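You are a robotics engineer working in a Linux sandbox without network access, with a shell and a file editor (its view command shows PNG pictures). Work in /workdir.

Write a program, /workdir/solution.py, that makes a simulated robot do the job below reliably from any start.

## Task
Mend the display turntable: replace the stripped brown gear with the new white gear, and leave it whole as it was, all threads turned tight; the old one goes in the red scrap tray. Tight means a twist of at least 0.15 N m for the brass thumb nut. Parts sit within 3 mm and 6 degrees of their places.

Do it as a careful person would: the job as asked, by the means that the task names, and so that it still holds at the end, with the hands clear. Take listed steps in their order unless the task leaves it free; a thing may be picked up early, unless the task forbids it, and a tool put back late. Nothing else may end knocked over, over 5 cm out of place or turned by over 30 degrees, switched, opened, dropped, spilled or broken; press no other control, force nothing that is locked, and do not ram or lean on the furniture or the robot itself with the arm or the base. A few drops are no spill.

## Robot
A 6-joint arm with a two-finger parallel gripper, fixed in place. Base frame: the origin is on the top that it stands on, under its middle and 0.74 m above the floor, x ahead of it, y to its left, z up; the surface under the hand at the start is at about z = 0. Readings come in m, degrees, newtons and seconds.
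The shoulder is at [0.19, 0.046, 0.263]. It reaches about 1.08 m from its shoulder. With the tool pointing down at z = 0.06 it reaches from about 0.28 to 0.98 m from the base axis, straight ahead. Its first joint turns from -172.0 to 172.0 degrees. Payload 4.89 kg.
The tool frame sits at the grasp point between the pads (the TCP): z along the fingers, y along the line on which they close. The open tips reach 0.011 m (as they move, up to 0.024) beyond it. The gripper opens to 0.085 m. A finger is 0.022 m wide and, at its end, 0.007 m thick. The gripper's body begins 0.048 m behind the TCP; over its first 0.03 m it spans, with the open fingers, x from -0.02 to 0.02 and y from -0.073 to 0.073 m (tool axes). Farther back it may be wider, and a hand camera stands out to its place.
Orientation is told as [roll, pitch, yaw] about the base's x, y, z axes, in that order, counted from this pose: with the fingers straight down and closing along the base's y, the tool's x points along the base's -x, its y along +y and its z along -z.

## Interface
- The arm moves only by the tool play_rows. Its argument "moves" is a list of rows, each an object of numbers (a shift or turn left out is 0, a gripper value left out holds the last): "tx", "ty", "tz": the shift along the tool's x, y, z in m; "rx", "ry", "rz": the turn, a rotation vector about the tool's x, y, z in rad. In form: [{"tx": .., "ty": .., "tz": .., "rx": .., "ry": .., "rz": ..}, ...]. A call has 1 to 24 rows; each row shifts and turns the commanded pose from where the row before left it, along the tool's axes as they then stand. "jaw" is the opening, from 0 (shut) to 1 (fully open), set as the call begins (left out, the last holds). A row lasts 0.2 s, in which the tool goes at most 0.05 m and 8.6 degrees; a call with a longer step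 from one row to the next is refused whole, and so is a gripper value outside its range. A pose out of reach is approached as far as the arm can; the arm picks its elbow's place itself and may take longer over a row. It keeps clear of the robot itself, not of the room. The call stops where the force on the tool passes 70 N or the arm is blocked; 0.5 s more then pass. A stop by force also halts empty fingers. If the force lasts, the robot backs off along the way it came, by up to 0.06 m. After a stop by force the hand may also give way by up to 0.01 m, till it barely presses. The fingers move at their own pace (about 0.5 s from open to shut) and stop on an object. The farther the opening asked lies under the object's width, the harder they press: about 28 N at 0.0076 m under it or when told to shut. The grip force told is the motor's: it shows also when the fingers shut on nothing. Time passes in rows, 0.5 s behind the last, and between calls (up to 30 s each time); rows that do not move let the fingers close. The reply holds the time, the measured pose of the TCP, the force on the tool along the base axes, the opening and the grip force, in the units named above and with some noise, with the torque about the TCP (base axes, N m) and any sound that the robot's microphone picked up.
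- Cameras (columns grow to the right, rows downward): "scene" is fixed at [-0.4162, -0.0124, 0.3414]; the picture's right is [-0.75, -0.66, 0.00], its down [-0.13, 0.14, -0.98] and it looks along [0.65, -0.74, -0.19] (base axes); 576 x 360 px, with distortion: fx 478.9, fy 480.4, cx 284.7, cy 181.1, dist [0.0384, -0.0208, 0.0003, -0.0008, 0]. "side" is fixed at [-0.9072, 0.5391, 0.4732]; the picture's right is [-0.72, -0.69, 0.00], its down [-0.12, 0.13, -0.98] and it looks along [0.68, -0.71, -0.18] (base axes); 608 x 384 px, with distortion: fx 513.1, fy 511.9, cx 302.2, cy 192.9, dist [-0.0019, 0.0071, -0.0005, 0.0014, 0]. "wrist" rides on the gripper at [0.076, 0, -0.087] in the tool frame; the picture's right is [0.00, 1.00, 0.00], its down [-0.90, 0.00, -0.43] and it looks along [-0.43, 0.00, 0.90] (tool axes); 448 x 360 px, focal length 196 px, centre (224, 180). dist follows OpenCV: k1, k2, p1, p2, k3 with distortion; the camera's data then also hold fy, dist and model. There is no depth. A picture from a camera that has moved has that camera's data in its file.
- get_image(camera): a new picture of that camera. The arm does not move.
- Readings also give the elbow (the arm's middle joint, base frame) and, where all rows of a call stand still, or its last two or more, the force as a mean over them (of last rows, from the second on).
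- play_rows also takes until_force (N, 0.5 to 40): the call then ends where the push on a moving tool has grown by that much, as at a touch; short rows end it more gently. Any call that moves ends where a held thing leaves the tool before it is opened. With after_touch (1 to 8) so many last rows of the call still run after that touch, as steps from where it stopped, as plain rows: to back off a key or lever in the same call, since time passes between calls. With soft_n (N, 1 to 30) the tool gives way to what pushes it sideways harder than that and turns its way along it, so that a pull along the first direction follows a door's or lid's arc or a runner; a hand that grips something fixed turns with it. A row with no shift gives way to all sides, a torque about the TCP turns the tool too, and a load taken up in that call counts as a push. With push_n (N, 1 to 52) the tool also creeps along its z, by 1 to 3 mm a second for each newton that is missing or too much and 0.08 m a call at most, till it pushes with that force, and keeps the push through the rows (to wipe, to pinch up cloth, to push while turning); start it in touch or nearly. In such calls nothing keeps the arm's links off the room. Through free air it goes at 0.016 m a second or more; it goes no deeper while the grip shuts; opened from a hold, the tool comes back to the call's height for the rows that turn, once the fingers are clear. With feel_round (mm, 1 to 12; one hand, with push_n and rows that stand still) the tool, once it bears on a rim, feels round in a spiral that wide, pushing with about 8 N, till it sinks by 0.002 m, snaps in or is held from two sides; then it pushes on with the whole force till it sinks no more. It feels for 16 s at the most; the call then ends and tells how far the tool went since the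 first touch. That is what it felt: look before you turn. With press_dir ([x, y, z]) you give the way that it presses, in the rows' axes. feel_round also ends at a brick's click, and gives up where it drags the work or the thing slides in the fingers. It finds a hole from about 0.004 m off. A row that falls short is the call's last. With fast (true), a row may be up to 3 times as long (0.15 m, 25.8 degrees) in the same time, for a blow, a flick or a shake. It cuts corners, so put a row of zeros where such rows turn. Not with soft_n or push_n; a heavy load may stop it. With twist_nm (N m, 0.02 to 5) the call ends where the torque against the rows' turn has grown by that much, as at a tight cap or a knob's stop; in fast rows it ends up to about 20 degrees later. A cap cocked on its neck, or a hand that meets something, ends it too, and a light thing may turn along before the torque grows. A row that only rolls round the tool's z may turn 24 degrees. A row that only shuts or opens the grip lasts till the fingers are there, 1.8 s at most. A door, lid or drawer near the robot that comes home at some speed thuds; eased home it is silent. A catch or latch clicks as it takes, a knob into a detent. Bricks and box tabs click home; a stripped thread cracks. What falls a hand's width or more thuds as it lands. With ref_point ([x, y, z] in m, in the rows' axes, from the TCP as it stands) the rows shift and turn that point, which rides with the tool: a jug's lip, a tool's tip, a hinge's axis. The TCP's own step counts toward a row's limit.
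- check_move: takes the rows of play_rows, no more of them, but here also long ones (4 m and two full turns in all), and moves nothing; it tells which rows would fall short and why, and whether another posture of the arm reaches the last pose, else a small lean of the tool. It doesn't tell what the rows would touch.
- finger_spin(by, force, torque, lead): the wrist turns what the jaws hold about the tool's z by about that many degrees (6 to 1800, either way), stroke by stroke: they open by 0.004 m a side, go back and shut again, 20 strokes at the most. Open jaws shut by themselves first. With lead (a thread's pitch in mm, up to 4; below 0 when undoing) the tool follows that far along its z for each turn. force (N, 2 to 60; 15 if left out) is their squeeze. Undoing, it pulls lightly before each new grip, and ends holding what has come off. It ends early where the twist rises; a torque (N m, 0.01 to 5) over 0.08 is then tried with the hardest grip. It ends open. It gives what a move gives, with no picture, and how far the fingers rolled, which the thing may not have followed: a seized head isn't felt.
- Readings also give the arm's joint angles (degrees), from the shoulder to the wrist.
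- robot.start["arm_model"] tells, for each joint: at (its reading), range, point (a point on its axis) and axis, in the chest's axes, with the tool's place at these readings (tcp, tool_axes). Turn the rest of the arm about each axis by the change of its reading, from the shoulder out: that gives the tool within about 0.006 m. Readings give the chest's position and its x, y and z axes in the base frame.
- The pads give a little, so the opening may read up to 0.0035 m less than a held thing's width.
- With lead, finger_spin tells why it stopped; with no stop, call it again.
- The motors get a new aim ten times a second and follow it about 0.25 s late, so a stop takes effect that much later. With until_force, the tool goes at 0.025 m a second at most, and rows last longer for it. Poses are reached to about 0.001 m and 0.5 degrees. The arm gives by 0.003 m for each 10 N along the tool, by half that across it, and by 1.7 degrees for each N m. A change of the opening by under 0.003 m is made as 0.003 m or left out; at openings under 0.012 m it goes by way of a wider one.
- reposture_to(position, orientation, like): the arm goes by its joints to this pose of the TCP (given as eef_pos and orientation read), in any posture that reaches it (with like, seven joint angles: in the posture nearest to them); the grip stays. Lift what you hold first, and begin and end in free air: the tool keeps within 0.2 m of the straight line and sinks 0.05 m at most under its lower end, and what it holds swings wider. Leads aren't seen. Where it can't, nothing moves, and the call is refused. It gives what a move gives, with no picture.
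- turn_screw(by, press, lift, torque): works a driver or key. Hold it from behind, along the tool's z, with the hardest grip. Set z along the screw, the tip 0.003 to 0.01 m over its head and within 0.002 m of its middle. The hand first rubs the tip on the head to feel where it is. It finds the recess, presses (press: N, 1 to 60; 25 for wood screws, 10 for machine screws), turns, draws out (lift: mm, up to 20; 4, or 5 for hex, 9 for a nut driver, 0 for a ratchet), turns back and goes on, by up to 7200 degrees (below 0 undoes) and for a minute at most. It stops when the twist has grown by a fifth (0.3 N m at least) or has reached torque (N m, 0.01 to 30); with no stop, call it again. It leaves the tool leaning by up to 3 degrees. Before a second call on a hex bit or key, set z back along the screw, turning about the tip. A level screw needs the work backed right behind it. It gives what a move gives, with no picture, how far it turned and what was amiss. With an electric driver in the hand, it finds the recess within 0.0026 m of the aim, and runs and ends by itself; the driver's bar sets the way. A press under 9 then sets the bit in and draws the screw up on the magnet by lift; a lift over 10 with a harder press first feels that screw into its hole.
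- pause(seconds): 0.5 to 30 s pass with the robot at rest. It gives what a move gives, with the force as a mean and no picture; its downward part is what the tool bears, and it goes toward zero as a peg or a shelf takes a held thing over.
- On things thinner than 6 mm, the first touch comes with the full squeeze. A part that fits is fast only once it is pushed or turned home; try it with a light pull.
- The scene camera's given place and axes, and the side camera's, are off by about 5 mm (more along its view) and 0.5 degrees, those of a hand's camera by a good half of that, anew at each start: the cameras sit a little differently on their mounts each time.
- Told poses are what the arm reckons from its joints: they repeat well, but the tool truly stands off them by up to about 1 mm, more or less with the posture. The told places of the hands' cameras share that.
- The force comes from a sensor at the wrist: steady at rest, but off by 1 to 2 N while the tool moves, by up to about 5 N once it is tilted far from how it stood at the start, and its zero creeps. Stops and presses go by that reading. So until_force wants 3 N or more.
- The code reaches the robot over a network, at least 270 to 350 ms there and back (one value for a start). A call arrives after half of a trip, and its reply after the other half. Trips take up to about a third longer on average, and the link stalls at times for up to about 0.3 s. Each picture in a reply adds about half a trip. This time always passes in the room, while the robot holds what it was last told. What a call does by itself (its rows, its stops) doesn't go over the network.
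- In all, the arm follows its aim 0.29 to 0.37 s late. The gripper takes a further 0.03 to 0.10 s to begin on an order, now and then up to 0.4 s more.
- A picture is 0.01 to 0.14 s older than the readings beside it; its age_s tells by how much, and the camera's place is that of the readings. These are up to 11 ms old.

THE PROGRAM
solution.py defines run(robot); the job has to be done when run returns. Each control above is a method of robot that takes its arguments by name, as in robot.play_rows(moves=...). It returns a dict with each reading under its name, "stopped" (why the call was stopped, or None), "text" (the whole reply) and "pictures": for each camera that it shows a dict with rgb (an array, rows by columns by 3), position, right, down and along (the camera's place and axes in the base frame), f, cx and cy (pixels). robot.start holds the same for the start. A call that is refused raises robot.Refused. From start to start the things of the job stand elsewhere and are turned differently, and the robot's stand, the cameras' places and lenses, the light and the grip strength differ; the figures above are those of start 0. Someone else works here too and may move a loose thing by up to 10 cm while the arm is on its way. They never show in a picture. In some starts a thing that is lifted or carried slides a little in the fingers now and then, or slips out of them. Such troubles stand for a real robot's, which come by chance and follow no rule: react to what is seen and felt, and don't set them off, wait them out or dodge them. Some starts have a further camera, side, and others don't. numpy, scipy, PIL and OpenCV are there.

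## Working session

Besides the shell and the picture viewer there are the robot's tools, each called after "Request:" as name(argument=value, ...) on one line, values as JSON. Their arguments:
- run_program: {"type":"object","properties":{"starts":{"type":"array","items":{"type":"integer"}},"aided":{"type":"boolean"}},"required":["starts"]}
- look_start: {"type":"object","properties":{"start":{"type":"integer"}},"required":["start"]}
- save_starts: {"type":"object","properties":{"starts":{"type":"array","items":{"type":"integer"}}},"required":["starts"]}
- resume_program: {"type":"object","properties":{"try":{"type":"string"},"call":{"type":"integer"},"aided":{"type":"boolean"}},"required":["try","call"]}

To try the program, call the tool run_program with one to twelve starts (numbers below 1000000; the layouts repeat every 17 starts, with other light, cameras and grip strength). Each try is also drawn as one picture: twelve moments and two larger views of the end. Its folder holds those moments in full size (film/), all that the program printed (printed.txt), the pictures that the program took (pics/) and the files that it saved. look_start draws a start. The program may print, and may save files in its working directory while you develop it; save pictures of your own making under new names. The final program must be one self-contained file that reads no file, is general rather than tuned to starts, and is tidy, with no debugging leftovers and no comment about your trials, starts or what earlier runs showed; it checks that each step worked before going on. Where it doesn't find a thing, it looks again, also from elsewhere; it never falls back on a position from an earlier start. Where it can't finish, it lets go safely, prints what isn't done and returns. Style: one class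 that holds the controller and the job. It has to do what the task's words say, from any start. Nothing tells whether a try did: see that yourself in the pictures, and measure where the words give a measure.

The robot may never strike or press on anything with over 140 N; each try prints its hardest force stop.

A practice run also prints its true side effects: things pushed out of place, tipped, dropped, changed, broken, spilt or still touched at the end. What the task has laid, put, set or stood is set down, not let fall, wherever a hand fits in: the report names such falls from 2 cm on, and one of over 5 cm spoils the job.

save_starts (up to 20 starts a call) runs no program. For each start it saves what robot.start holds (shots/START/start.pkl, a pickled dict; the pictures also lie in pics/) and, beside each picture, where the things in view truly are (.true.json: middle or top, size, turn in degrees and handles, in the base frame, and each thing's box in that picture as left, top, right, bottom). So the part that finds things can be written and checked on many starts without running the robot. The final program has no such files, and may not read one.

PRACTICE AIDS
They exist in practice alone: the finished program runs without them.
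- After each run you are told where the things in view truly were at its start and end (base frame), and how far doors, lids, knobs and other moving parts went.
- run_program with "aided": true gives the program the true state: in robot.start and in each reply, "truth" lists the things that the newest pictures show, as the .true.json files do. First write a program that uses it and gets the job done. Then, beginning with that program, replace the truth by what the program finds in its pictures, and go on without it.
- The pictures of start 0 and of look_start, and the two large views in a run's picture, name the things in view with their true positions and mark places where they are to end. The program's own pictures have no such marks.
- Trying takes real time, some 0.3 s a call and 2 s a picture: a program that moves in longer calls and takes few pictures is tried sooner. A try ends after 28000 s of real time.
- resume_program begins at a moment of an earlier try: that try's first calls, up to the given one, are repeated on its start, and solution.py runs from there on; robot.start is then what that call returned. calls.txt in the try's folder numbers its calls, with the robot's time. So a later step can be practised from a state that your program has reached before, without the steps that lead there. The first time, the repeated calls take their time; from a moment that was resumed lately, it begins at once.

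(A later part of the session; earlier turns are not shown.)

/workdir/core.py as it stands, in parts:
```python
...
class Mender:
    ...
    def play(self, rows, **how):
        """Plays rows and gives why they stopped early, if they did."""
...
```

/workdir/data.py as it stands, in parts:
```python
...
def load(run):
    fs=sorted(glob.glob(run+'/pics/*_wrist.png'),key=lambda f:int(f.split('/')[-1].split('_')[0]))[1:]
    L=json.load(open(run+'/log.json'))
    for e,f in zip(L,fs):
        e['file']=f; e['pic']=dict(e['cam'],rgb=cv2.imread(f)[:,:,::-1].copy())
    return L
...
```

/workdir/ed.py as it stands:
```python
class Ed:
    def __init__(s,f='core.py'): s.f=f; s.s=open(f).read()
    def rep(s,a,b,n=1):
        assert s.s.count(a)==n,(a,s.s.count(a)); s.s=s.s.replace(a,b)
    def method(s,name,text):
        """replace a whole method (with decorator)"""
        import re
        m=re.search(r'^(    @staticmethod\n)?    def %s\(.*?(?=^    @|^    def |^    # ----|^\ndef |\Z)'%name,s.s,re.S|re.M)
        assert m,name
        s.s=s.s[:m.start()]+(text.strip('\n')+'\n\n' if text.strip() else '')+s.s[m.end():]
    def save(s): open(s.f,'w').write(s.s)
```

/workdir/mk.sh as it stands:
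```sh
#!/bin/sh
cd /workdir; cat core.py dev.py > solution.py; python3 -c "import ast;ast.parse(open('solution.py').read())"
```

```bash
cd /workdir && sed -n 790,1132p core.py; cat dev.py
```

```text
        grip, yaw = PARTS[self.held].grip, self.reply["orientation"][2]
        return np.append(self.pos - spin(yaw) @ (grip[0], 0, grip[1]), yaw)

    def seat(self, name):
        """The pose of a part in its seat."""
        x, z = PARTS[name].seat
        return np.append(place(self.base, (x, 0, z)), self.unwrap(self.base[3], self.base))

    def over_seat(self, name):
        """The TCP's place with a part held in its seat, and the yaw for that."""
        seat, (x, z) = self.seat(name), PARTS[name].grip
        return place(seat, (x, 0, z)), seat[3]

    def hover(self, name):
        """Goes over a part's seat and measures the turntable's pose from there."""
        for _ in range(3):
            self.travel(*self.over_seat(name))
            pose, share = self.fit(self.solids("turntable"), self.base, [self.past_held(self.look())])
            if share < 0.6:
                self.base = self.refind_turntable()
                continue
            moved, self.base = apart(pose, self.base), pose
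            if moved < 0.003:
                return
        raise RuntimeError("the turntable could not be measured")

    def refind_turntable(self):
        """The pose of the turntable after it was shifted."""
        solids = self.solids("turntable")
        for view in map(self.past_held, self.lookouts(self.base)):
            starts = [self.base] + [np.array([*spot[:3], self.base[3] + turn])
                                    for spot, _ in self.spots(view, "turntable") for turn in (-12, 0, 12)]
            pose, share = max((self.fit(solids, start, [view]) for start in starts), key=lambda f: f[1])
            if share > 0.65:
                return pose
        raise RuntimeError("the turntable was not found")

    def grasp(self, name, point, yaw, lean=UPRIGHT, width=None):
        """Goes down round a part and shuts the fingers on it."""
        width = width or PARTS[name].width
        self.move((*point[:2], self.aim[2]), yaw, lean, jaw=(width + 0.012) / 0.085)
        blocked = self.move(point + 0.02 * UP, step=0.005, until_force=8)
        if blocked or self.feel(point[2], 5, 0.004):
            if self.pos[2] > point[2] + 0.007:
                raise RuntimeError(f"the fingers met something over the {name}")
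            self.level(self.aim[2] + 0.0015)
        self.jaws(0)
        if abs(self.opening - width) > 0.0035:
            raise RuntimeError(f"the fingers missed the {name}")

    def let_go(self):
        self.held = None
        self.jaws(self.opening + 0.012)

    def pick_up(self, name):
        """Finds a loose part and lifts it."""
        part = PARTS[name]
        self.jaws(part.width + 0.012)

        def yaw_over(pose):
            liked = self.unwrap(self.base[3], pose)
            return self.unwrap(pose[3], pose) if name == "bridge" else self.roomy_yaw(name, place(pose, (0, 0, part.grip[1])), liked)

        pose = self.find(name, CARRY, yaw_over)
        for _ in range(3):
            guess, yaw = pose, yaw_over(pose)
            pose = self.inspect(name, guess, CARRY if name == "bridge" else 0.1, yaw)
            if pose is None or apart(pose, guess) < 0.01:
                break
        if pose is None:
            raise RuntimeError(f"the {name} is not where it was")
        self.loose[name] = pose
        self.grasp(name, place(pose, (part.grip[0], 0, part.grip[1])), yaw_over(pose) if name == "bridge" else yaw)
        self.held = name
        self.level(CARRY)

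    def lay_down(self, spot, yaw, lean, floor=0.0):
        """Sets the held part down gently with its middle on a spot."""
        name, grip = self.held, PARTS[self.held].grip
        point = place((*spot[:2], floor, yaw), (grip[0], 0, grip[1]))
        self.move(point + 0.035 * UP, yaw, lean)
        if not self.feel(floor + 0.012, step=0.003) or self.pos[2] > point[2] + 0.016:
            self.bare[apart(self.cells(), spot) < 0.03] = 0
            raise RuntimeError(f"no bare ground under the {name}")
        self.loose[name] = np.array([*spot[:2], floor, yaw])
        self.let_go()
        self.level(self.aim[2] + 0.04, must=False)

    def park(self, slant=0):
        spot, yaw = self.parking_spot(self.held, slant)
        self.travel(spot, yaw, lean=toward(yaw, slant))
        self.lay_down(spot, yaw, self.lean)

    def find_tray(self):
        return self.find("scrap tray", 0.22, lambda pose: self.facing(pose) + 90)

    def scrap(self):
        """Sets the held gear down in the scrap tray; a far tray is come at from its near side, with a lean if need be."""
        tray = self.find_tray()[:3]
        heading = self.facing(tray)
        yaw, outward = self.roomy_yaw(self.held, tray + 0.04 * UP, heading + 90), spin(heading)[:, 0]
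        before = tray + CARRY * UP - max(np.linalg.norm(tray) - EASY_REACH, 0) * outward
        self.travel(before, yaw)
        for shift, angle in ((0, 0), (0.015, 0), *[(0.022, angle) for angle in range(0, 36, 7)]):
            spot, lean = tray - (shift + 0.03 * np.sin(np.radians(angle))) * outward, toward(heading, -angle)
            if self.reaches([spot + 0.09 * UP, spot + 0.025 * UP], yaw, lean):
                self.lay_down(spot, yaw, lean, TRAY_FLOOR)
                self.move(before, lean=UPRIGHT)
                return
        raise RuntimeError("the scrap tray is out of reach")

    def put_away(self, slant=0):
        return self.scrap() if self.held == "brown gear" else self.park(slant)

    def grips(self, name, foot, axes):
        """The ways to take a part as it lies: TCP, yaw, lean, width, and the slant that brings it nearest to upright."""
        part, liked, solid = PARTS[name], self.seat(name)[3], belly(name)
        tilt, heading = np.degrees([np.arccos(np.clip(axes[2, 2], -1, 1)), np.arctan2(axes[1, 2], axes[0, 2])])
        if tilt < 35:
            lengthwise = self.unwrap(np.degrees(np.arctan2(axes[1, 0], axes[0, 0])), foot)
            for yaw in self.yaws(foot, liked) if part.blob.r else [lengthwise]:
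                yield foot + axes @ (part.grip[0], 0, part.grip[1]), yaw, toward(heading, tilt), part.width, 0
        elif part.size < 0.025:
            z, facing = (solid.z0 + solid.z1) / 2, self.facing(foot)
            yaws = [facing + np.clip(wrap(heading + 180 - facing), -166, 166)] if tilt < 165 else self.yaws(foot, liked)
            for back, yaw in product((BACK, 15, 0), yaws):
                slant, lean = min(SLANT, tilt - back), toward(yaw, -back)
                # The pads take the part so that their corners clear the table before and after the turn.
                rises = [z * np.cos(np.radians(t)) - lowest(name, attitude(0, toward(0, t)))
                         for t in (tilt, tilt - back - slant)]
                cos, sin = np.cos(np.radians([-back, slant])), np.sin(np.radians([-back, slant]))
                deep, aside = np.linalg.lstsq(np.c_[cos, sin], rises - 0.011 * np.abs(sin) + (-0.0015, 0.001), rcond=0.1)[0]
                point = foot + z * axes[:, 2] + attitude(yaw, lean) @ DOWN @ (-aside, 0, deep - tip(2 * solid.r))
                yield point, yaw, lean, 2 * solid.r, slant

    def seize(self, name, foot, axes):
        """Grasps a fallen part; gives the slant of the tool at which to set it down."""
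        def cost(grip):
            return round((self.crowding(name, *grip[:4]) - np.linalg.norm(grip[2]) / 1000) / 0.01)

        for point, yaw, lean, width, slant in sorted(self.grips(name, foot, axes), key=cost):
            if self.reaches([(*point[:2], CARRY), point], yaw, lean):
                self.travel(point, yaw, lean=lean)
                self.grasp(name, point, yaw, lean, width)
                self.held = name
                if self.feel(point[2] + 0.03, 10, 0.005):
                    raise RuntimeError(f"the {name} is caught")
                return slant
        raise RuntimeError(f"the {name} lies out of reach")

    def retrieve(self, name):
        """Finds a part that is astray and stands it upright on the open table, unless it is back on its pin."""
        for _ in range(6):
            foot, axes = self.trace(name)
            pose = np.append(foot, np.degrees(np.arctan2(axes[1, 0], axes[0, 0])))
            self.loose[name], upright = pose, axes[2, 2] > 0.99
            if upright and apart(foot, self.seat(name)) < 0.004:
                del self.loose[name]
                return self.fitted.append(name)
            if upright and name != "brown gear" and foot[2] < 0.003 and self.room(foot) > PARTS[name].size + 0.02:
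                pose[2] = 0
                if self.reaches([foot + 0.025 * UP], self.facing(foot)):
                    return
            self.put_away(self.seize(name, foot, axes))
            if name == "brown gear":
                return
        raise RuntimeError(f"the {name} does not stay upright")

    def offer(self, name, depth):
        """Lowers the held part on to its pins until its bottom is at most depth over its seat."""
        part = PARTS[name]
        self.hover(name)
        point, yaw = self.over_seat(name)
        self.move((*point[:2], CARRY), yaw)
        if self.feel(min(CARRY - 0.005, part.entry + part.grip[1] + 0.012), 6, 0.005):
            raise RuntimeError(f"the {name} met something over its pins")
        for _ in range(3):
            self.feel(point[2] - 0.002)
            if self.pos[2] < point[2] + depth:
                return point[2]
            self.play([{}] * 2, push_n=8, feel_round=3)
            self.take_measured_as_aim()
            self.level(self.aim[2] + 0.001)
        raise RuntimeError(f"the {name} does not go on")

    def press_home(self, name, firmly):
        """Presses on a fitted part with the finger tips, which also tells whether it is down in its seat."""
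        (opening, face), seat = PARTS[name].face, PARTS[name].seat[1]
        self.level(max(self.aim[2], seat + face + tip(opening) + 0.012))
        self.jaws(opening)
        home = seat + face + tip(self.opening)
        self.move((*self.over_seat(name)[0][:2], self.aim[2]))
        touched = self.feel(home - 0.006, 5)
        if touched and firmly:
            self.feel(home - 0.03, 40, 0.0015)
        if not touched or self.pos[2] > home + 0.0015:
            raise RuntimeError(f"the {name} is not down in its seat")
        self.level(CARRY)

    # ---- the thumb nuts ----

    def roll(self, centre, by, rate, opening, **how):
        """Sets the jaws, and then turns the tool about its axis at a centre; gives whether the twist stopped it."""
        axes = spin(self.yaw) @ DOWN
        count = int(np.ceil(abs(by) / rate))
        rows = [{}, {}] + self.rows(self.aim, self.aim_axes, centre, axes, 1)
        stopped = self.play(rows + [{"rz": float(-np.radians(by) / count)}] * count, jaw=opening / 0.085, **how)
        self.aim, self.aim_axes, self.yaw = centre, spin(self.yaw + by) @ DOWN, self.yaw + by
        if stopped:
            self.take_measured_as_aim()
            if "torque" not in stopped:
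                raise RuntimeError(f"the hand was stopped at the nut: {stopped}")
        return bool(stopped)

    @staticmethod
    def stroke(name):
        """Half the angle of a stroke; the bridge's tab stands close to the far nut."""
        return 30 if name == "far nut" else 60

    def unscrew(self, name, point, yaw):
        """Undoes a nut stroke by stroke, until a light pull lifts it."""
        half, width = self.stroke(name), PARTS[name].width
        for turns in np.arange(1, 9 * 180 / half) * half / 180:
            self.roll(point + turns * PITCH * UP, yaw + half - self.yaw, 15, 0)
            if not self.feel(self.pos[2] + 0.01, 5):
                return
            self.roll(point + turns * PITCH * UP, yaw - half - self.yaw, 20, width + 0.01)
        raise RuntimeError(f"the {name} does not come off")

    def screw_tight(self, name, point, yaw):
        """Runs a nut down stroke by stroke; once it is snug, turns it in small steps until it bears the twist."""
        half, width = self.stroke(name), PARTS[name].width
        top, turned, snug = self.pos[2] - 0.0005, 0.0, False
        while turned < 9 * 360:
            centre = np.array([*point[:2], max(top - PITCH * (turned + half) / 360, point[2])])
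            start, slack = self.yaw, self.reply["moment"][2]
            if not snug:
                snug = self.roll(centre, yaw - half - start, 8, 0, twist_nm=0.08)
            else:
                while snug and self.yaw > yaw - half:
                    self.roll(centre, -4, 2, 0)
                    twist = self.reply["moment"][2] - slack
                    if twist >= TIGHT:
                        print(f"The {name} bears a twist of {twist:.2f} N m.")
                        return
                    snug = twist > 0.05 or start - self.yaw < 30
            turned += start - self.yaw
            self.roll(centre, yaw + half - self.yaw, 20, width + 0.01)
        raise RuntimeError(f"the {name} does not get tight")

    # ---- the job ----

    def take_off(self, name):
        if name not in self.fitted:
            return
        part = PARTS[name]
        self.hover(name)
        point, yaw = self.over_seat(name)
        try:
            self.grasp(name, point, yaw)
        except RuntimeError:
            self.astray(name, self.seat(name))
            raise
        if "nut" in name:
            self.unscrew(name, point, yaw)
        self.held = name
        clear = part.entry + part.grip[1] + 0.006
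        if all(self.feel(clear, force, 0.003) for force in ((15, 20, 28) if name == "cap" else (8,))):
            raise RuntimeError(f"the {name} is stuck")
        if self.reply["wrist_force"][2] < -8:
            self.level(point[2], step=0.002)
            raise RuntimeError(f"the turntable came up with the {name}")
        self.fitted.remove(name)
        self.level(CARRY)
        self.put_away()

    def put_on(self, name):
        self.take_off(name)
        self.pick_up(name)
        seat = self.offer(name, 0.012 if name == "white gear" else 0.009 if "nut" in name else 0.006)
        if name == "white gear":
            for turn in (3, 6, 9, 12, -3, -6, -9, -12):
                if self.pos[2] < seat + 0.004:
                    break
                self.move(self.aim + 0.0015 * UP, self.over_seat(name)[1] + turn, trust=0)
                self.feel(seat - 0.002)
        elif "nut" not in name:
            self.feel(seat - 0.02, 25 if name == "cap" else 8, 0.001)
        firmly = name == "cap" and "snap" not in self.reply["text"]
        self.held = None
        del self.loose[name]
        self.fitted.append(name)
        if "nut" in name:
            self.screw_tight(name, *self.over_seat(name))
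        self.let_go()
        self.press_home(name, firmly)

    def check_scrap(self, name):
        """Makes sure that the tray stands round the place where the old gear was set down."""
        if apart(self.find_tray(), self.loose[name]) > 0.05:
            raise RuntimeError(f"the {name} is not in the scrap tray")

    def clear_hand(self):
        """Lets go of what is fast, lays down what is loose, and rises."""
        if not self.held or self.held in self.fitted:
            self.let_go()
        if self.aim[2] < CARRY - 0.01 and self.feel(CARRY, 12, 0.005, lean=UPRIGHT, must=False):
            self.let_go()
            self.feel(CARRY, 20, 0.005, must=False)
        if self.held:
            self.park()

    def attempt(self, step, *names):
        """Does a step. After a mishap it sets things straight and tries again; gives whether it got done."""
        for tries in range(5):
            try:
                if tries:
                    self.clear_hand()
                    for name in filter(self.loose.__contains__, names):
                        self.retrieve(name)
                step(*names)
                return True
            except (RuntimeError, self.robot.Refused) as trouble:
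                print(f"Trouble: {trouble}.")
        return False

    def run(self):
        steps = [("find the turntable", self.survey)]
        steps += [(f"take the {name} off", self.take_off, name) for name in self.fitted[::-1]]
        steps += [(f"put the {name} on", self.put_on, name) for name in ["white gear"] + self.fitted[1:]]
        steps += [("see that the brown gear is in the scrap tray", self.check_scrap, "brown gear")]
        while steps and self.attempt(*steps[0][1:]):
            steps.pop(0)
        self.attempt(self.withdraw)
        print("Not done: " + "; ".join(step[0] for step in steps) + "." if steps else "The turntable is mended.")

    def withdraw(self):
        self.clear_hand()
        self.level(0.25, must=False)


def run(robot):
    Mender(robot).run()


# ======== dev wrapper ========
import json, traceback, inspect as _insp
class Dev(Mender):
    def __init__(s, robot):
        s.looks=[]; s.truth=[]; s.f=open('trace.txt','w'); s.depth=0; s.ncall=0
        super().__init__(robot)
    def say(s,*a):
        print('%7.1f'%s.reply['t'],' '*s.depth,*a,file=s.f,flush=True)
    def look(s):
        rep=s.robot.get_image(camera='wrist'); pic=rep['pictures']['wrist']; s.truth=rep.get('truth',[])
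        tag='/'.join(f.function for f in _insp.stack()[1:5] if f.function not in('w','run'))
        s.looks.append(dict(tag=tag,t=s.reply['t'],p=s.reply['eef_pos'],o=s.reply['orientation'],w=s.opening,j=s.reply['joint angles'],truth=s.truth,held=s.held,fitted=list(s.fitted),step=getattr(s,'step',None),note=getattr(s,'note',None),
            mount=s.mount.tolist(),gain=None if s.gain is None else s.gain.tolist(),base=None if s.base is None else s.base.tolist(),loose={k:v.tolist() for k,v in s.loose.items()},
            cam={k:(np.asarray(v).tolist()) for k,v in pic.items() if k!='rgb'}))
        s.say('look #%d'%(len(s.looks)-1),tag)
        if s.held:
            ts=[t for t in s.truth if s.held.split()[-1] in t['name'] and (s.held.split()[0] in t['name'] or 'gear' not in s.held) and 'centre' in t]
            if ts:
                t=min(ts,key=lambda t:np.linalg.norm(np.array(t['centre'])-s.pos)); h=s.in_hand()
                d=spin(h[3]).T@(np.array([*t['centre'][:2],t['foot_top_z'][0]])-h[:3]); s.say('   TRUE in hand',(d*1000).round(1),'tilt',t['tilt'],'yaw',round(wrap(t['yaw']-h[3])))
        return s.develop(pic)
    def play(s,rows,**how):
        try: return super().play(rows,**how)
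        finally:
            r=s.reply; extra=[l for l in r['text'].split('\n') if l.split(':')[0] not in('t','eef_pos','orientation','wrist_force','moment','opening','grasp_force','joint angles','elbow','chest position','chest axes','truth','stopped') and not l.startswith(('joints allow','mean force'))]
            s.say('.',len(rows),{k:round(v,3) for k,v in how.items()},*r['eef_pos'],'|',*r['orientation'],'F',*r['wrist_force'],'Mz',r['moment'][2],'op',r['opening'],(r['stopped'] or '')[:200 if 'feel_round' in how else 60],str(extra)[:300] if extra else '')
    def fit(s,solids,pose,views,*a,**k):
        p,q=super().fit(solids,pose,views,*a,**k)
        s.say('fit',len(solids),(p*[1000,1000,1000,1]).round(1),'d',((p-pose)*[1000,1000,1000,1]).round(1),'q %.2f'%q,(s.mount*[1000,1000,1000,57,57,57]).round(2) if k.get('calibrate') else '')
        return p,q
    def make_out(s,name,views,guess,*a):
        q,f,R=super().make_out(name,views,guess,*a)
        if f is None: s.say('make_out nothing'); return q,f,R
        tilt=np.degrees(np.arccos(R[2,2].clip(-1,1)))
        ts=[(t['centre'],t['tilt']) for t in s.truth if name.split()[-1] in t['name'] and 'centre' in t and apart(t['centre'],f)<0.04]
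        s.say('make_out',name,len(guess),guess[0].round(3),a,'q %.2f'%q,f.round(4),'tilt %.0f'%tilt,'TRUE',ts)
        print('[%s q%.2f z%.0f tilt%.0f true%s]'%(name,q,f[2]*1000,tilt,[t[1] for t in ts]),end=' ')
        return q,f,R
def _wrap(name):
    def w(s,*a,**k):
        if name in('take_off','put_on') and s.depth==0: s.step=name+' '+a[0]
        s.say('>',name,*[x if isinstance(x,str) else np.round(x,4) for x in a if isinstance(x,(str,np.ndarray,float,int))]); s.depth+=1
        try:
            r=getattr(Mender,name)(s,*a,**k)
            if r is not None and not isinstance(r,dict): s.say('=',[ (np.round(p,3),round(q,2)) for p,q in r] if name=='spots' else str([np.round(x,3).tolist() for x in r]) if isinstance(r,tuple) else np.round(r,4))
            return r
        except RuntimeError as e:
            if not getattr(e,'told',0): e.told=1; s.say('!!!',e); print('t=%.0f'%s.reply['t'],getattr(s,'step',''),end=' ')
            raise
        finally: s.depth-=1
    setattr(Dev,name,w)
for _n in 'survey take_off put_on hover grasp pick_up lay_down parking_spot offer unscrew screw_tight find recognise recognise_whole_turntable spots scrap press_home refind_turntable clear_hand trace seize retrieve check_scrap'.split():
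    if hasattr(Mender,_n): _wrap(_n)
def run(robot):
    m=Dev(robot)
    try: m.run(); print('finished t=%.0f'%m.reply['t'])
    except RuntimeError as e: print('ENDED',e)
    except Exception: print(traceback.format_exc()[-400:])
    finally:
        json.dump(m.looks,open('log.json','w')); cv2.imwrite('bare.png',m.bare*255)
```

```bash
cd /workdir && cat > tmp/e22.py <<'EOF'
import sys; sys.path.insert(0,'/workdir')
from ed import Ed
e=Ed()
e.rep('''        self.aim, self.aim_axes, self.yaw, outcome = to, goal_axes, yaw, self.reply["text"]
''','''        self.aim, self.aim_axes, self.yaw = to, goal_axes, yaw
''',1)
e.rep('''        if not stopped and np.linalg.norm(self.pos - to) > 0.006:
            self.play([{}] * 2)   # lets a swing die down
            if np.linalg.norm(self.reply["wrist_force"]) > 9 and "out of reach" not in outcome:
''','''        if not stopped and np.linalg.norm(self.pos - to) > 0.006 and "out of reach" not in self.reply["text"]:
            self.play([{}] * 2)   # lets a swing die down
            if np.linalg.norm(self.reply["wrist_force"]) > 9:
''',1)
e.rep('''{stopped or 'out of reach'}")''','''{stopped or 'it fell short'}")''',1)
e.save()
EOF
python3 tmp/e22.py && ./mk.sh && cp core.py tmp/core_022.py && grep -n "out of reach" runs/021_start*/trace.txt | head -5 | cut -c1-400
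```

```text
runs/021_start36/trace.txt:362:  557.2     . 8 {} 0.3784 -0.8502 0.2029 | -0.4 -0.1 -5.5 F -0.2 -0.1 -0.8 Mz 0.02 op 0.0148  ['out of reach, approached as far as the arm can: row 7 (row 7: joint 3 at its end (1 is at the shoulder); short by 0.029 m and 7.0 degrees)']
runs/021_start36/trace.txt:815: 1248.0    !!! the arm did not get to [ 0.28  -0.674  0.123]: out of reach
runs/021_start36/trace.txt:834: 1266.2    !!! the arm did not get to [ 0.28  -0.675  0.138]: out of reach
runs/021_start36/trace.txt:841: 1268.6     !!! the arm did not get to [ 0.28  -0.675  0.155]: out of reach
runs/021_start41/trace.txt:388:  604.7     . 10 {} 0.3657 -0.8537 0.2061 | -0.3 -0.3 -7.4 F -0.3 -0.3 0.1 Mz 0.01 op 0.0148  ['out of reach, approached as far as the arm can: row 8 (row 8: joint 3 at its end (1 is at the shoulder); short by 0.009 m and 2.0 degrees)']
```

Request:
run_program(starts=[36,46,47,48,49,50,51,52])

```text
start 36: the program ran to its end; ended at 610 s after 303 calls; force stops 0; side effects: none; picture: runs/022_start36/film.png
truly, at the start (base frame, m): turntable base middle [0.294, -0.689, 0.054], turned -49.0 degrees; large blue gear middle [0.283, -0.677, 0.053], turned -49.0 degrees; new white gear middle [0.303, -0.389, 0.014], turned -37.0 degrees; red gear bridge middle [0.294, -0.689, 0.061], turned -49.0 degrees; turntable platter middle [0.283, -0.677, 0.087], turned -49.0 degrees; brass thumb nut middle [0.245, -0.634, 0.066], turned -49.0 degrees; brass thumb nut middle [0.342, -0.745, 0.066], turned -49.0 degrees; white spindle cap middle [0.283, -0.677, 0.106], turned -49.0 degrees; stripped brown gear middle [0.318, -0.714, 0.039], turned -49.0 degrees; red scrap tray top [0.343, -0.909, 0.004], turned -100.0 degrees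; blue spares tray middle [0.331, -0.381, 0.006], turned -122.0 degrees; turntable leaflet middle [0.535, -0.661, 0.133], turned -90.0 degrees; blue t-shirt middle [0.287, -0.092, 0.046], its own corners (two of the hem, then the upper outer ends) [[0.293, -0.065, 0.046], [0.195, -0.104, 0.001], [0.272, -0.066, 0.001], [0.353, -0.207, 0.001]], the middle of its top edge [0.277, -0.123, 0.008], 12% lying open
truly, at the end (base frame, m): turntable base middle [0.292, -0.688, 0.054], turned -49.0 degrees; large blue gear middle [0.282, -0.676, 0.053], turned -48.0 degrees; new white gear middle [0.314, -0.714, 0.039], turned -33.0 degrees; red gear bridge middle [0.051, -0.807, 0.01], turned -49.0 degrees; turntable platter middle [0.14, -0.55, 0.009], turned -49.0 degrees; brass thumb nut middle [0.11, -0.746, 0.007], turned -50.0 degrees; brass thumb nut middle [0.065, -0.685, 0.007], turned -54.0 degrees; white spindle cap middle [0.156, -0.79, 0.009], turned -49.0 degrees; stripped brown gear middle [0.339, -0.883, 0.014], turned -6.0 degrees; red scrap tray top [0.343, -0.909, 0.004], turned -100.0 degrees; red scrap tray middle [0.343, -0.909, 0.011], turned -100.0 degrees; turntable leaflet middle [0.535, -0.661, 0.133], turned -90.0 degrees; blue spares tray middle [0.331, -0.381, 0.006], turned -122.0 degrees
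 return _wrapit(obj, method, *args, **kwds)
    result = getattr(arr, method)(*args, **kwds)
numpy._core._exceptions._UFuncOutputCastingError: Cannot cast ufunc 'multiply' output from dtype('float64') to dtype('bool') with casting rule 'same_kind'

start 46: the program ran to its end; ended at 646 s after 308 calls; force stops 0; side effects: none; picture: runs/022_start46/film.png
truly, at the start (base frame, m): turntable base middle [0.331, -0.676, 0.054], turned -61.0 degrees; large blue gear middle [0.323, -0.662, 0.053], turned -61.0 degrees; new white gear middle [0.298, -0.373, 0.014], turned -111.0 degrees; red gear bridge middle [0.331, -0.676, 0.061], turned -61.0 degrees; turntable platter middle [0.323, -0.662, 0.087], turned -61.0 degrees; brass thumb nut middle [0.295, -0.611, 0.066], turned -61.0 degrees; brass thumb nut middle [0.367, -0.741, 0.066], turned -61.0 degrees; white spindle cap middle [0.323, -0.662, 0.106], turned -61.0 degrees; stripped brown gear middle [0.349, -0.705, 0.039], turned -61.0 degrees; red scrap tray top [0.278, -0.921, 0.004], turned -91.0 degrees; blue spares tray middle [0.328, -0.384, 0.006], turned -64.0 degrees; turntable leaflet middle [0.571, -0.686, 0.133], turned -90.0 degrees
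truly, at the end (base frame, m): turntable base middle [0.329, -0.676, 0.054], turned -61.0 degrees; large blue gear middle [0.321, -0.662, 0.053], turned -60.0 degrees; new white gear middle [0.346, -0.706, 0.039], turned -144.0 degrees; red gear bridge middle [0.095, -0.76, 0.01], turned -61.0 degrees; turntable platter middle [0.185, -0.52, 0.009], turned -61.0 degrees; brass thumb nut middle [0.14, -0.684, 0.007], turned -46.0 degrees; brass thumb nut middle [0.11, -0.625, 0.007], turned -61.0 degrees; white spindle cap middle [0.17, -0.745, 0.009], turned -61.0 degrees; stripped brown gear middle [0.274, -0.898, 0.014], turned 6.0 degrees; red scrap tray top [0.278, -0.921, 0.004], turned -91.0 degrees; turntable leaflet middle [0.571, -0.686, 0.133], turned -90.0 degrees; red scrap tray middle [0.278, -0.921, 0.011], turned -91.0 degrees; blue spares tray middle [0.328, -0.384, 0.006], turned -64.0 degrees
 return _wrapit(obj, method, *args, **kwds)
    result = getattr(arr, method)(*args, **kwds)
numpy._core._exceptions._UFuncOutputCastingError: Cannot cast ufunc 'multiply' output from dtype('float64') to dtype('bool') with casting rule 'same_kind'

start 47: the program ran to its end; ended at 614 s after 300 calls; force stops 0; side effects: none; picture: runs/022_start47/film.png
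truly, at the start (base frame, m): turntable base middle [0.652, 0.206, 0.054], turned 42.0 degrees; large blue gear middle [0.64, 0.195, 0.053], turned 42.0 degrees; new white gear middle [0.351, 0.353, 0.014], turned 142.0 degrees; red gear bridge middle [0.652, 0.206, 0.061], turned 42.0 degrees; turntable platter middle [0.64, 0.195, 0.087], turned 42.0 degrees; brass thumb nut middle [0.597, 0.157, 0.066], turned 42.0 degrees; brass thumb nut middle [0.707, 0.255, 0.066], turned 42.0 degrees; white spindle cap middle [0.64, 0.195, 0.106], turned 42.0 degrees; stripped brown gear middle [0.677, 0.23, 0.039], turned 42.0 degrees; red scrap tray top [0.873, 0.302, 0.004], turned -12.0 degrees; blue spares tray middle [0.342, 0.315, 0.006], turned 27.0 degrees; turntable leaflet middle [0.545, 0.519, 0.133], turned 1.0 degrees; blue t-shirt middle [0.042, 0.287, 0.046], its own corners (two of the hem, then the upper outer ends) [[0.015, 0.293, 0.046], [0.054, 0.195, 0.001], [0.017, 0.272, 0.001], [0.158, 0.353, 0.001]], the middle of its top edge [0.073, 0.277, 0.008], 12% lying open
truly, at the end (base frame, m): turntable base middle [0.652, 0.206, 0.054], turned 42.0 degrees; large blue gear middle [0.64, 0.195, 0.053], turned 42.0 degrees; new white gear middle [0.677, 0.229, 0.039], turned -137.0 degrees; red gear bridge middle [0.5, 0.019, 0.01], turned 42.0 degrees; turntable platter middle [0.515, 0.319, 0.009], turned 42.0 degrees; brass thumb nut middle [0.724, 0.035, 0.007], turned 56.0 degrees; brass thumb nut middle [0.47, 0.11, 0.007], turned 45.0 degrees; white spindle cap middle [0.769, 0.079, 0.009], turned 42.0 degrees; stripped brown gear middle [0.874, 0.304, 0.014], turned -8.0 degrees; red scrap tray top [0.873, 0.302, 0.004], turned -12.0 degrees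; red scrap tray middle [0.873, 0.302, 0.011], turned -12.0 degrees; turntable leaflet middle [0.545, 0.519, 0.133], turned 1.0 degrees; blue spares tray middle [0.342, 0.315, 0.006], turned 27.0 degrees
 return _wrapit(obj, method, *args, **kwds)
    result = getattr(arr, method)(*args, **kwds)
numpy._core._exceptions._UFuncOutputCastingError: Cannot cast ufunc 'multiply' output from dtype('float64') to dtype('bool') with casting rule 'same_kind'

start 48: the program ran to its end; ended at 639 s after 330 calls; force stops 0; side effects: none; picture: runs/022_start48/film.png
truly, at the start (base frame, m): turntable base middle [0.193, -0.631, 0.054], turned -86.0 degrees; large blue gear middle [0.192, -0.615, 0.053], turned -86.0 degrees; new white gear middle [0.357, -0.44, 0.014], turned 122.0 degrees; red gear bridge middle [0.193, -0.631, 0.061], turned -86.0 degrees; turntable platter middle [0.192, -0.615, 0.087], turned -86.0 degrees; brass thumb nut middle [0.188, -0.557, 0.066], turned -86.0 degrees; brass thumb nut middle [0.198, -0.705, 0.066], turned -86.0 degrees; white spindle cap middle [0.192, -0.615, 0.106], turned -86.0 degrees; stripped brown gear middle [0.197, -0.665, 0.039], turned -86.0 degrees; red scrap tray top [0.268, -0.869, 0.004], turned -75.0 degrees; blue t-shirt middle [0.287, -0.092, 0.046], its own corners (two of the hem, then the upper outer ends) [[0.293, -0.065, 0.046], [0.195, -0.104, 0.001], [0.272, -0.067, 0.001], [0.353, -0.208, 0.001]], the middle of its top edge [0.277, -0.123, 0.008], 12% lying open; blue spares tray middle [0.339, -0.434, 0.006], turned -96.0 degrees; turntable leaflet middle [0.53, -0.587, 0.133], turned -89.0 degrees
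truly, at the end (base frame, m): turntable base middle [0.192, -0.631, 0.054], turned -86.0 degrees; large blue gear middle [0.191, -0.615, 0.053], turned -86.0 degrees; new white gear middle [0.194, -0.665, 0.039], turned -30.0 degrees; red gear bridge middle [0.137, -0.401, 0.01], turned -89.0 degrees; turntable platter middle [0.019, -0.745, 0.009], turned -86.0 degrees; brass thumb nut middle [0.17, -0.43, 0.007], turned -72.0 degrees; brass thumb nut middle [0.349, -0.595, 0.007], turned -87.0 degrees; white spindle cap middle [0.019, -0.625, 0.009], turned -86.0 degrees; stripped brown gear middle [0.269, -0.868, 0.014], turned -55.0 degrees; red scrap tray top [0.268, -0.869, 0.004], turned -75.0 degrees; red scrap tray middle [0.268, -0.869, 0.011], turned -75.0 degrees; blue spares tray middle [0.339, -0.434, 0.006], turned -96.0 degrees; turntable leaflet middle [0.53, -0.587, 0.133], turned -89.0 degrees
 return _wrapit(obj, method, *args, **kwds)
    result = getattr(arr, method)(*args, **kwds)
numpy._core._exceptions._UFuncOutputCastingError: Cannot cast ufunc 'multiply' output from dtype('float64') to dtype('bool') with casting rule 'same_kind'

start 49: the program ran to its end; ended at 652 s after 323 calls; force stops 0; side effects: none; picture: runs/022_start49/film.png
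truly, at the start (base frame, m): turntable base middle [0.209, -0.512, 0.054], turned -30.0 degrees; large blue gear middle [0.195, -0.503, 0.053], turned -30.0 degrees; new white gear middle [0.333, -0.217, 0.014], turned 133.0 degrees; red gear bridge middle [0.209, -0.512, 0.061], turned -30.0 degrees; turntable platter middle [0.195, -0.503, 0.087], turned -30.0 degrees; brass thumb nut middle [0.145, -0.474, 0.066], turned -30.0 degrees; brass thumb nut middle [0.273, -0.549, 0.066], turned -30.0 degrees; white spindle cap middle [0.195, -0.503, 0.106], turned -30.0 degrees; stripped brown gear middle [0.24, -0.528, 0.039], turned -30.0 degrees; red scrap tray top [0.27, -0.72, 0.004], turned -94.0 degrees; blue spares tray middle [0.303, -0.194, 0.006], turned -113.0 degrees; blue t-shirt middle [0.287, 0.058, 0.046], its own corners (two of the hem, then the upper outer ends) [[0.293, 0.085, 0.046], [0.195, 0.046, 0.001], [0.272, 0.084, 0.001], [0.353, -0.057, 0.001]], the middle of its top edge [0.277, 0.027, 0.008], 12% lying open
truly, at the end (base frame, m): turntable base middle [0.206, -0.508, 0.054], turned -30.0 degrees; large blue gear middle [0.193, -0.5, 0.053], turned -30.0 degrees; new white gear middle [0.236, -0.526, 0.039], turned 26.0 degrees; red gear bridge middle [0.02, -0.834, 0.01], turned -30.0 degrees; turntable platter middle [0.08, -0.64, 0.009], turned -30.0 degrees; brass thumb nut middle [0.245, -0.34, 0.007], turned -31.0 degrees; brass thumb nut middle [0.049, -0.76, 0.007], turned -46.0 degrees; white spindle cap middle [0.305, -0.371, 0.009], turned -30.0 degrees; stripped brown gear middle [0.271, -0.718, 0.014], turned 6.0 degrees; red scrap tray top [0.27, -0.72, 0.004], turned -94.0 degrees; red scrap tray middle [0.27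, -0.72, 0.011], turned -94.0 degrees; turntable leaflet middle [0.537, -0.527, 0.133], turned -80.0 degrees; blue spares tray middle [0.303, -0.194, 0.006], turned -113.0 degrees
 return _wrapit(obj, method, *args, **kwds)
    result = getattr(arr, method)(*args, **kwds)
numpy._core._exceptions._UFuncOutputCastingError: Cannot cast ufunc 'multiply' output from dtype('float64') to dtype('bool') with casting rule 'same_kind'

start 50: the program ran to its end; ended at 640 s after 313 calls; force stops 0; side effects: none; picture: runs/022_start50/film.png
truly, at the start (base frame, m): turntable base middle [0.308, -0.521, 0.054], turned -96.0 degrees; large blue gear middle [0.309, -0.505, 0.053], turned -96.0 degrees; new white gear middle [0.273, -0.26, 0.014], turned -126.0 degrees; red gear bridge middle [0.308, -0.521, 0.061], turned -96.0 degrees; turntable platter middle [0.309, -0.505, 0.087], turned -96.0 degrees; brass thumb nut middle [0.315, -0.447, 0.066], turned -96.0 degrees; brass thumb nut middle [0.3, -0.594, 0.066], turned -96.0 degrees; white spindle cap middle [0.309, -0.505, 0.106], turned -96.0 degrees; red scrap tray top [0.341, -0.784, 0.004], turned -75.0 degrees; turntable leaflet middle [0.56, -0.483, 0.133], turned -85.0 degrees; blue spares tray middle [0.295, -0.232, 0.006], turned -82.0 degrees
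truly, at the end (base frame, m): turntable base middle [0.309, -0.519, 0.054], turned -96.0 degrees; large blue gear middle [0.31, -0.504, 0.053], turned -95.0 degrees; new white gear middle [0.305, -0.554, 0.039], turned 161.0 degrees; red gear bridge middle [0.125, -0.806, 0.01], turned -96.0 degrees; turntable platter middle [0.11, -0.611, 0.009], turned -96.0 degrees; brass thumb nut middle [0.14, -0.415, 0.007], turned -96.0 degrees; brass thumb nut middle [0.17, -0.356, 0.007], turned -88.0 degrees; white spindle cap middle [0.14, -0.491, 0.009], turned -96.0 degrees; stripped brown gear middle [0.344, -0.784, 0.014], turned -63.0 degrees; red scrap tray top [0.341, -0.784, 0.004], turned -75.0 degrees; red scrap tray middle [0.341, -0.784, 0.011], turned -75.0 degrees; turntable leaflet middle [0.56, -0.483, 0.133], turned -85.0 degrees; blue spares tray middle [0.295, -0.232, 0.006], turned -82.0 degrees
 return _wrapit(obj, method, *args, **kwds)
    result = getattr(arr, method)(*args, **kwds)
numpy._core._exceptions._UFuncOutputCastingError: Cannot cast ufunc 'multiply' output from dtype('float64') to dtype('bool') with casting rule 'same_kind'

start 51: the program ran to its end; ended at 635 s after 328 calls; force stops 0; side effects: none; picture: runs/022_start51/film.png
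truly, at the start (base frame, m): turntable base middle [0.161, -0.61, 0.054], turned -121.0 degrees; large blue gear middle [0.17, -0.596, 0.053], turned -121.0 degrees; new white gear middle [0.285, -0.42, 0.014], turned -150.0 degrees; red gear bridge middle [0.161, -0.61, 0.061], turned -121.0 degrees; turntable platter middle [0.17, -0.596, 0.087], turned -121.0 degrees; brass thumb nut middle [0.123, -0.673, 0.066], turned -121.0 degrees; white spindle cap middle [0.17, -0.596, 0.106], turned -121.0 degrees; stripped brown gear middle [0.145, -0.64, 0.039], turned -121.0 degrees; red scrap tray top [0.311, -0.934, 0.004], turned -76.0 degrees
truly, at the end (base frame, m): turntable base middle [0.16, -0.607, 0.054], turned -121.0 degrees; large blue gear middle [0.168, -0.594, 0.053], turned -121.0 degrees; new white gear middle [0.142, -0.637, 0.039], turned -44.0 degrees; red gear bridge middle [-0.008, -0.596, 0.01], turned -121.0 degrees; turntable platter middle [0.036, -0.774, 0.009], turned -121.0 degrees; brass thumb nut middle [0.275, -0.76, 0.007], turned -122.0 degrees; brass thumb nut middle [0.35, -0.655, 0.007], turned -119.0 degrees; white spindle cap middle [0.306, -0.7, 0.009], turned -121.0 degrees; stripped brown gear middle [0.307, -0.908, 0.014], turned 8.0 degrees; red scrap tray top [0.311, -0.934, 0.004], turned -76.0 degrees; blue spares tray middle [0.31, -0.39, 0.006], turned -66.0 degrees; red scrap tray middle [0.311, -0.934, 0.011], turned -76.0 degrees; turntable leaflet middle [0.545, -0.662, 0.133], turned -85.0 degrees
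 return _wrapit(obj, method, *args, **kwds)
    result = getattr(arr, method)(*args, **kwds)
numpy._core._exceptions._UFuncOutputCastingError: Cannot cast ufunc 'multiply' output from dtype('float64') to dtype('bool') with casting rule 'same_kind'

start 52: the program ran to its end; ended at 648 s after 304 calls; force stops 0; side effects: none; picture: runs/022_start52/film.png
truly, at the start (base frame, m): turntable base middle [0.287, -0.618, 0.054], turned -132.0 degrees; large blue gear middle [0.297, -0.606, 0.053], turned -132.0 degrees; new white gear middle [0.311, -0.338, 0.014], turned -178.0 degrees; red gear bridge middle [0.287, -0.618, 0.061], turned -132.0 degrees; turntable platter middle [0.297, -0.606, 0.087], turned -132.0 degrees; brass thumb nut middle [0.336, -0.563, 0.066], turned -132.0 degrees; brass thumb nut middle [0.237, -0.673, 0.066], turned -132.0 degrees; white spindle cap middle [0.297, -0.606, 0.106], turned -132.0 degrees; stripped brown gear middle [0.265, -0.645, 0.039], turned -132.0 degrees; red scrap tray top [0.27, -0.87, 0.004], turned -85.0 degrees
truly, at the end (base frame, m): turntable base middle [0.286, -0.619, 0.054], turned -132.0 degrees; large blue gear middle [0.296, -0.607, 0.053], turned -132.0 degrees; new white gear middle [0.263, -0.645, 0.039], turned 149.0 degrees; red gear bridge middle [0.004, -0.758, 0.01], turned -132.0 degrees; turntable platter middle [0.079, -0.58, 0.009], turned -132.0 degrees; brass thumb nut middle [0.124, -0.745, 0.007], turned -132.0 degrees; brass thumb nut middle [0.185, -0.431, 0.007], turned -132.0 degrees; white spindle cap middle [0.17, -0.49, 0.009], turned -132.0 degrees; stripped brown gear middle [0.271, -0.869, 0.014], turned -85.0 degrees; red scrap tray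 top [0.27, -0.87, 0.004], turned -85.0 degrees; red scrap tray middle [0.27, -0.87, 0.011], turned -85.0 degrees; turntable leaflet middle [0.521, -0.68, 0.133], turned -91.0 degrees; blue spares tray middle [0.339, -0.364, 0.006], turned -90.0 degrees
 return _wrapit(obj, method, *args, **kwds)
    result = getattr(arr, method)(*args, **kwds)
numpy._core._exceptions._UFuncOutputCastingError: Cannot cast ufunc 'multiply' output from dtype('float64') to dtype('bool') with casting rule 'same_kind'
```

```bash
cd /workdir && tail -5 runs/022_start48/trace.txt | cut -c1-200; python3 - <<'EOF'
import numpy as np
try: print(np.round(False,4))
except Exception as e: print('ERR',str(e)[:80])
EOF
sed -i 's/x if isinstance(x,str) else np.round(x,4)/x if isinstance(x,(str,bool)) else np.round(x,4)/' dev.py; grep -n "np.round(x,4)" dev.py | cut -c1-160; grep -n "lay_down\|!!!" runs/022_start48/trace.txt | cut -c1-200
```

```text
  634.2    . 5 {'until_force': 4.0} 0.1947 -0.6646 0.0681 | -0.1 0.0 -85.5 F -0.3 0.9 0.8 Mz 0.08 op 0.0157 stopped in row 3: the force on the tool changed by as much a ["stopped in row 3: the force o
  634.2    = 0.0625
  635.4   . 1 {} 0.1947 -0.6646 0.0694 | -0.1 0.1 -83.3 F -0.9 0.5 -0.2 Mz 0.02 op 0.0157  
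  637.5   . 5 {'until_force': 4.0} 0.1949 -0.6646 0.062 | -0.1 0.0 -83.1 F -0.9 0.5 -1.1 Mz 0.1 op 0.0157 stopped in row 5: the force on the tool changed by as much a ["stopped in row 5: the force on 
  638.8   . 1 {'jaw': 0.326} 0.1948 -0.6648 0.0632 | -0.1 0.0 -83.1 F -0.7 0.8 0.6 Mz 0.03 op 0.0275  
ERR Cannot cast ufunc 'multiply' output from dtype('float64') to dtype('bool') with 
44:        s.say('>',name,*[x if isinstance(x,(str,bool)) else np.round(x,4) for x in a if isinstance(x,(str,np.ndarray,float,int))]); s.depth+=1
94:   53.5   > lay_down [ 0.02  -0.625] -86.2142 [0. 0. 0.]
116:   81.1   > lay_down [ 0.02  -0.745] -86.2271 [0. 0. 0.]
194:  252.8   > lay_down [ 0.17 -0.43] -86.2452 [0. 0. 0.]
326:  516.3   > lay_down [ 0.35  -0.595] -85.8327 [0. 0. 0.]
347:  551.2   > lay_down [ 0.14 -0.4 ] -86.1264 [0. 0. 0.]
377:  583.6    > lay_down [ 0.2694 -0.8694  0.    ] -54.831 [0. 0. 0.] 0.004
```

View /workdir/runs/022_start48/film.png

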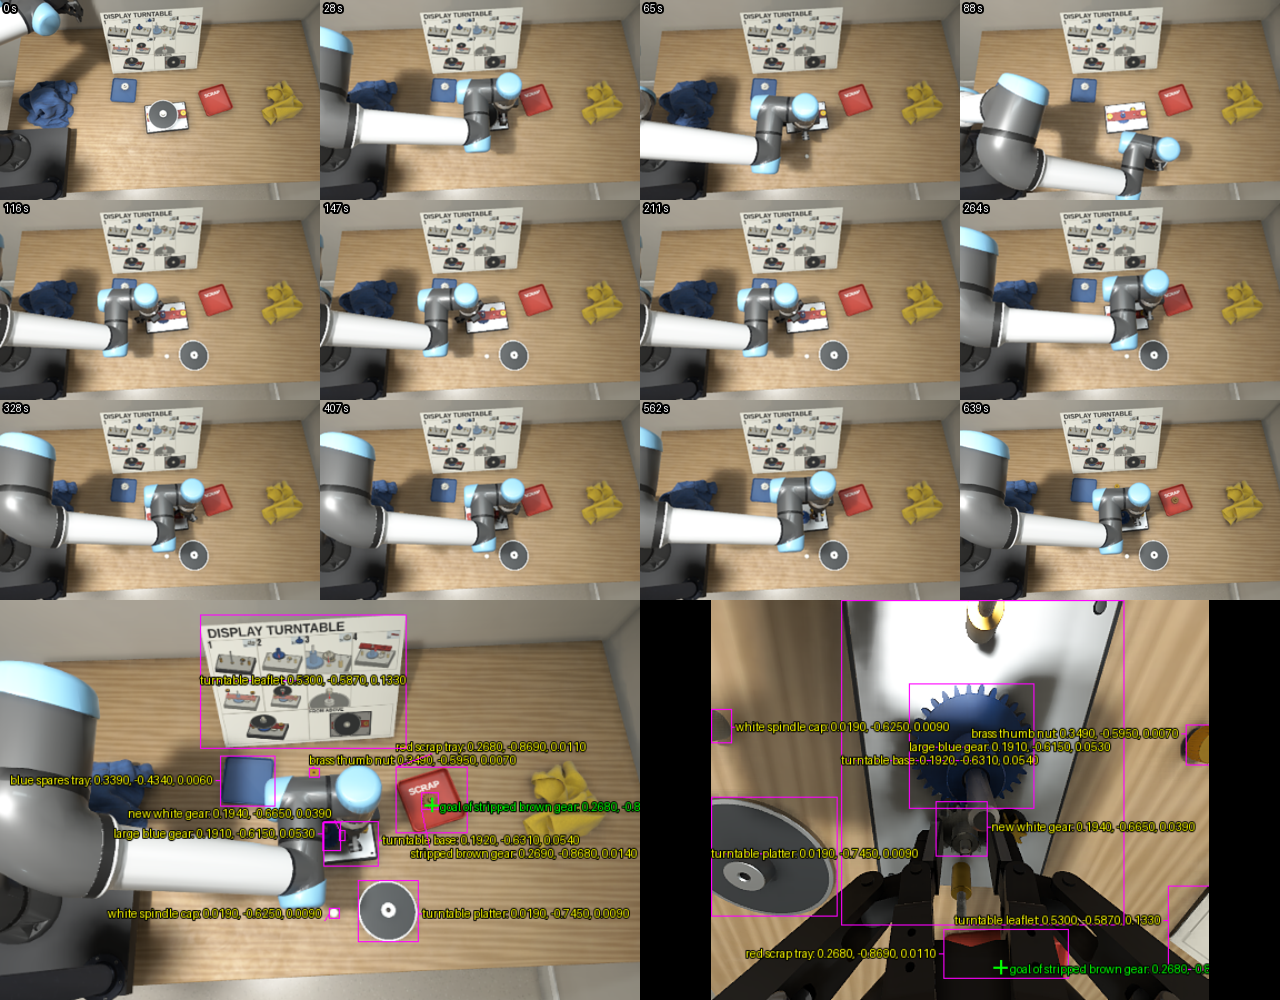

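```bash
cd /workdir && sed -n 185,196p runs/022_start48/trace.txt | cut -c1-200; sed -n 338,356p runs/022_start48/trace.txt | cut -c1-220; python3 - <<'EOF'
import cv2, json, numpy as np
b=cv2.imread('runs/022_start48/bare.png')
L=json.load(open('runs/022_start48/log.json'))
print(L[-1]['loose'])
im=cv2.resize(b,None,fx=3,fy=3,interpolation=cv2.INTER_NEAREST)
def px(p): return (int((p[1]/0.005+260)*3),int((p[0]/0.005+260)*3))
for k,v in L[-1]['loose'].items():
    cv2.circle(im,px(v),5,(0,0,255),-1); cv2.putText(im,k,px(v),0,0.4,(255,0,0))
cv2.circle(im,px((0,0)),8,(0,255,0),-1); cv2.circle(im,px(L[-1]['base']),8,(0,255,255),-1)
cv2.imwrite('tmp/m.png',im[560:1200,0:900])
EOF
```

```text
  238.8    . 6 {'until_force': 5} 0.1884 -0.5566 0.0911 | -0.2 -0.1 -26.0 F -1.2 2.2 0.8 Mz 0.03 op 0.024 stopped in row 3: the force on the tool changed by as much a ["stopped in row 3: the force on 
  241.8    . 9 {'jaw': 0.409} 0.1883 -0.5576 0.0909 | 0.0 0.0 -146.1 F 0.0 0.6 0.8 Mz 0.01 op 0.0343  
  245.3    . 11 {'jaw': 0.0} 0.1883 -0.5572 0.0912 | -0.1 0.0 -26.0 F 0.4 0.8 0.4 Mz 0.02 op 0.024  
  247.3    . 5 {'until_force': 5} 0.1881 -0.5573 0.1013 | -0.1 0.0 -26.1 F -0.3 0.6 0.0 Mz 0.0 op 0.024  
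  248.4   . 1 {'until_force': 8} 0.1881 -0.5571 0.104 | -0.1 0.0 -26.1 F -0.1 0.7 -0.6 Mz 0.0 op 0.024  
  249.8   . 2 {} 0.1882 -0.5573 0.1557 | -0.1 0.0 -26.1 F -0.1 0.2 -0.1 Mz -0.01 op 0.024  
  249.8   > parking_spot near nut 0
  249.8    = [[0.17, -0.43], -86.245]
  252.8   . 8 {} 0.1696 -0.43 0.1547 | 0.0 0.2 -85.9 F -0.1 0.1 0.4 Mz 0.01 op 0.024  
  252.8   > lay_down [ 0.17 -0.43] -86.2452 [0. 0. 0.]
  254.3    . 3 {} 0.1695 -0.4304 0.0609 | -0.1 -0.3 -86.3 F -0.1 0.6 0.8 Mz 0.02 op 0.024  
  258.0    . 17 {'until_force': 4.0} 0.1695 -0.4305 0.0258 | -0.1 -0.3 -86.3 F -0.1 1.1 1.4 Mz 0.02 op 0.024 stopped in row 14: the force on the tool changed by as much  ["stopped in row 14: the force
  530.2    . 1 {'jaw': 0.591} 0.1933 -0.6418 0.1548 | 0.0 0.0 -86.2 F -0.1 1.0 0.3 Mz 0.02 op 0.05  
  533.6    . 12 {'until_force': 8} 0.1925 -0.6416 0.0948 | 0.0 0.0 -86.2 F -0.3 0.4 0.9 Mz 0.03 op 0.05  
  535.5    . 5 {'until_force': 5} 0.1925 -0.6416 0.0746 | 0.0 0.0 -86.2 F -0.5 0.9 1.1 Mz 0.03 op 0.05  
  537.5    . 1 {'jaw': 0.0} 0.1927 -0.6415 0.0745 | 0.0 0.0 -86.2 F -0.4 0.9 0.7 Mz 0.03 op 0.0381  
  540.8   . 12 {'until_force': 8} 0.1927 -0.6416 0.1084 | 0.0 0.0 -86.2 F -0.5 1.0 -1.3 Mz -0.01 op 0.0381  
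  542.2   . 2 {} 0.1929 -0.6411 0.1553 | 0.0 0.0 -86.2 F -0.1 1.0 -1.5 Mz 0.01 op 0.0381  
  542.2   > parking_spot bridge 0
  542.2    = [[0.14, -0.4], -86.126]
  551.2   . 7 {} 0.14 -0.4001 0.1554 | 0.0 -0.1 -86.2 F -0.2 0.9 -0.7 Mz 0.02 op 0.0381  
  551.2   > lay_down [ 0.14 -0.4 ] -86.1264 [0. 0. 0.]
  552.8    . 3 {} 0.1406 -0.4096 0.0599 | 0.0 0.0 -86.2 F -0.8 1.3 -0.4 Mz 0.03 op 0.0381  
  555.6    . 16 {'until_force': 4.0} 0.1405 -0.4099 0.0377 | 0.0 0.0 -86.2 F -0.8 0.4 -0.6 Mz 0.04 op 0.0381 stopped in row 9: the force on the tool changed by as much a ["stopped in row 9: the force on the tool changed 
  556.9    . 1 {'jaw': 0.589} 0.1405 -0.4098 0.0377 | 0.0 0.0 -86.2 F -0.4 0.8 0.2 Mz 0.03 op 0.0505  
  558.1    . 1 {} 0.1403 -0.4099 0.0779 | 0.0 -0.1 -86.2 F -0.3 0.8 0.0 Mz 0.0 op 0.0505  
  558.1  > take_off brown gear
  558.1   > hover brown gear
  559.5    . 2 {} 0.1404 -0.4099 0.1557 | 0.0 -0.1 -86.2 F -0.6 1.3 -0.1 Mz 0.01 op 0.0505  
  561.8    . 7 {} 0.1948 -0.6661 0.1546 | 0.0 0.1 -86.2 F -0.8 0.8 0.6 Mz 0.02 op 0.0505  
  561.8    look #13 hover/take_off
{'white gear': [0.3570328479316865, -0.44003187218753204, 0.004, 0.0], 'scrap tray': [0.2694215533468721, -0.8693815042119777, 0.0, 15.467658493991733], 'cap': [0.02, -0.625, 0.0, -86.21419561663174], 'platter': [0.02, -0.745, 0.0, -86.22711937391392], 'near nut': [0.17, -0.43, 0.0, -86.24523222459214], 'far nut': [0.35000000000000003, -0.595, 0.0, -85.83266965741606], 'bridge': [0.14, -0.4, 0.0, -86.12642981787032], 'brown gear': [0.2694215533468721, -0.8693815042119777, 0.004, -54.830996051984826]}
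```

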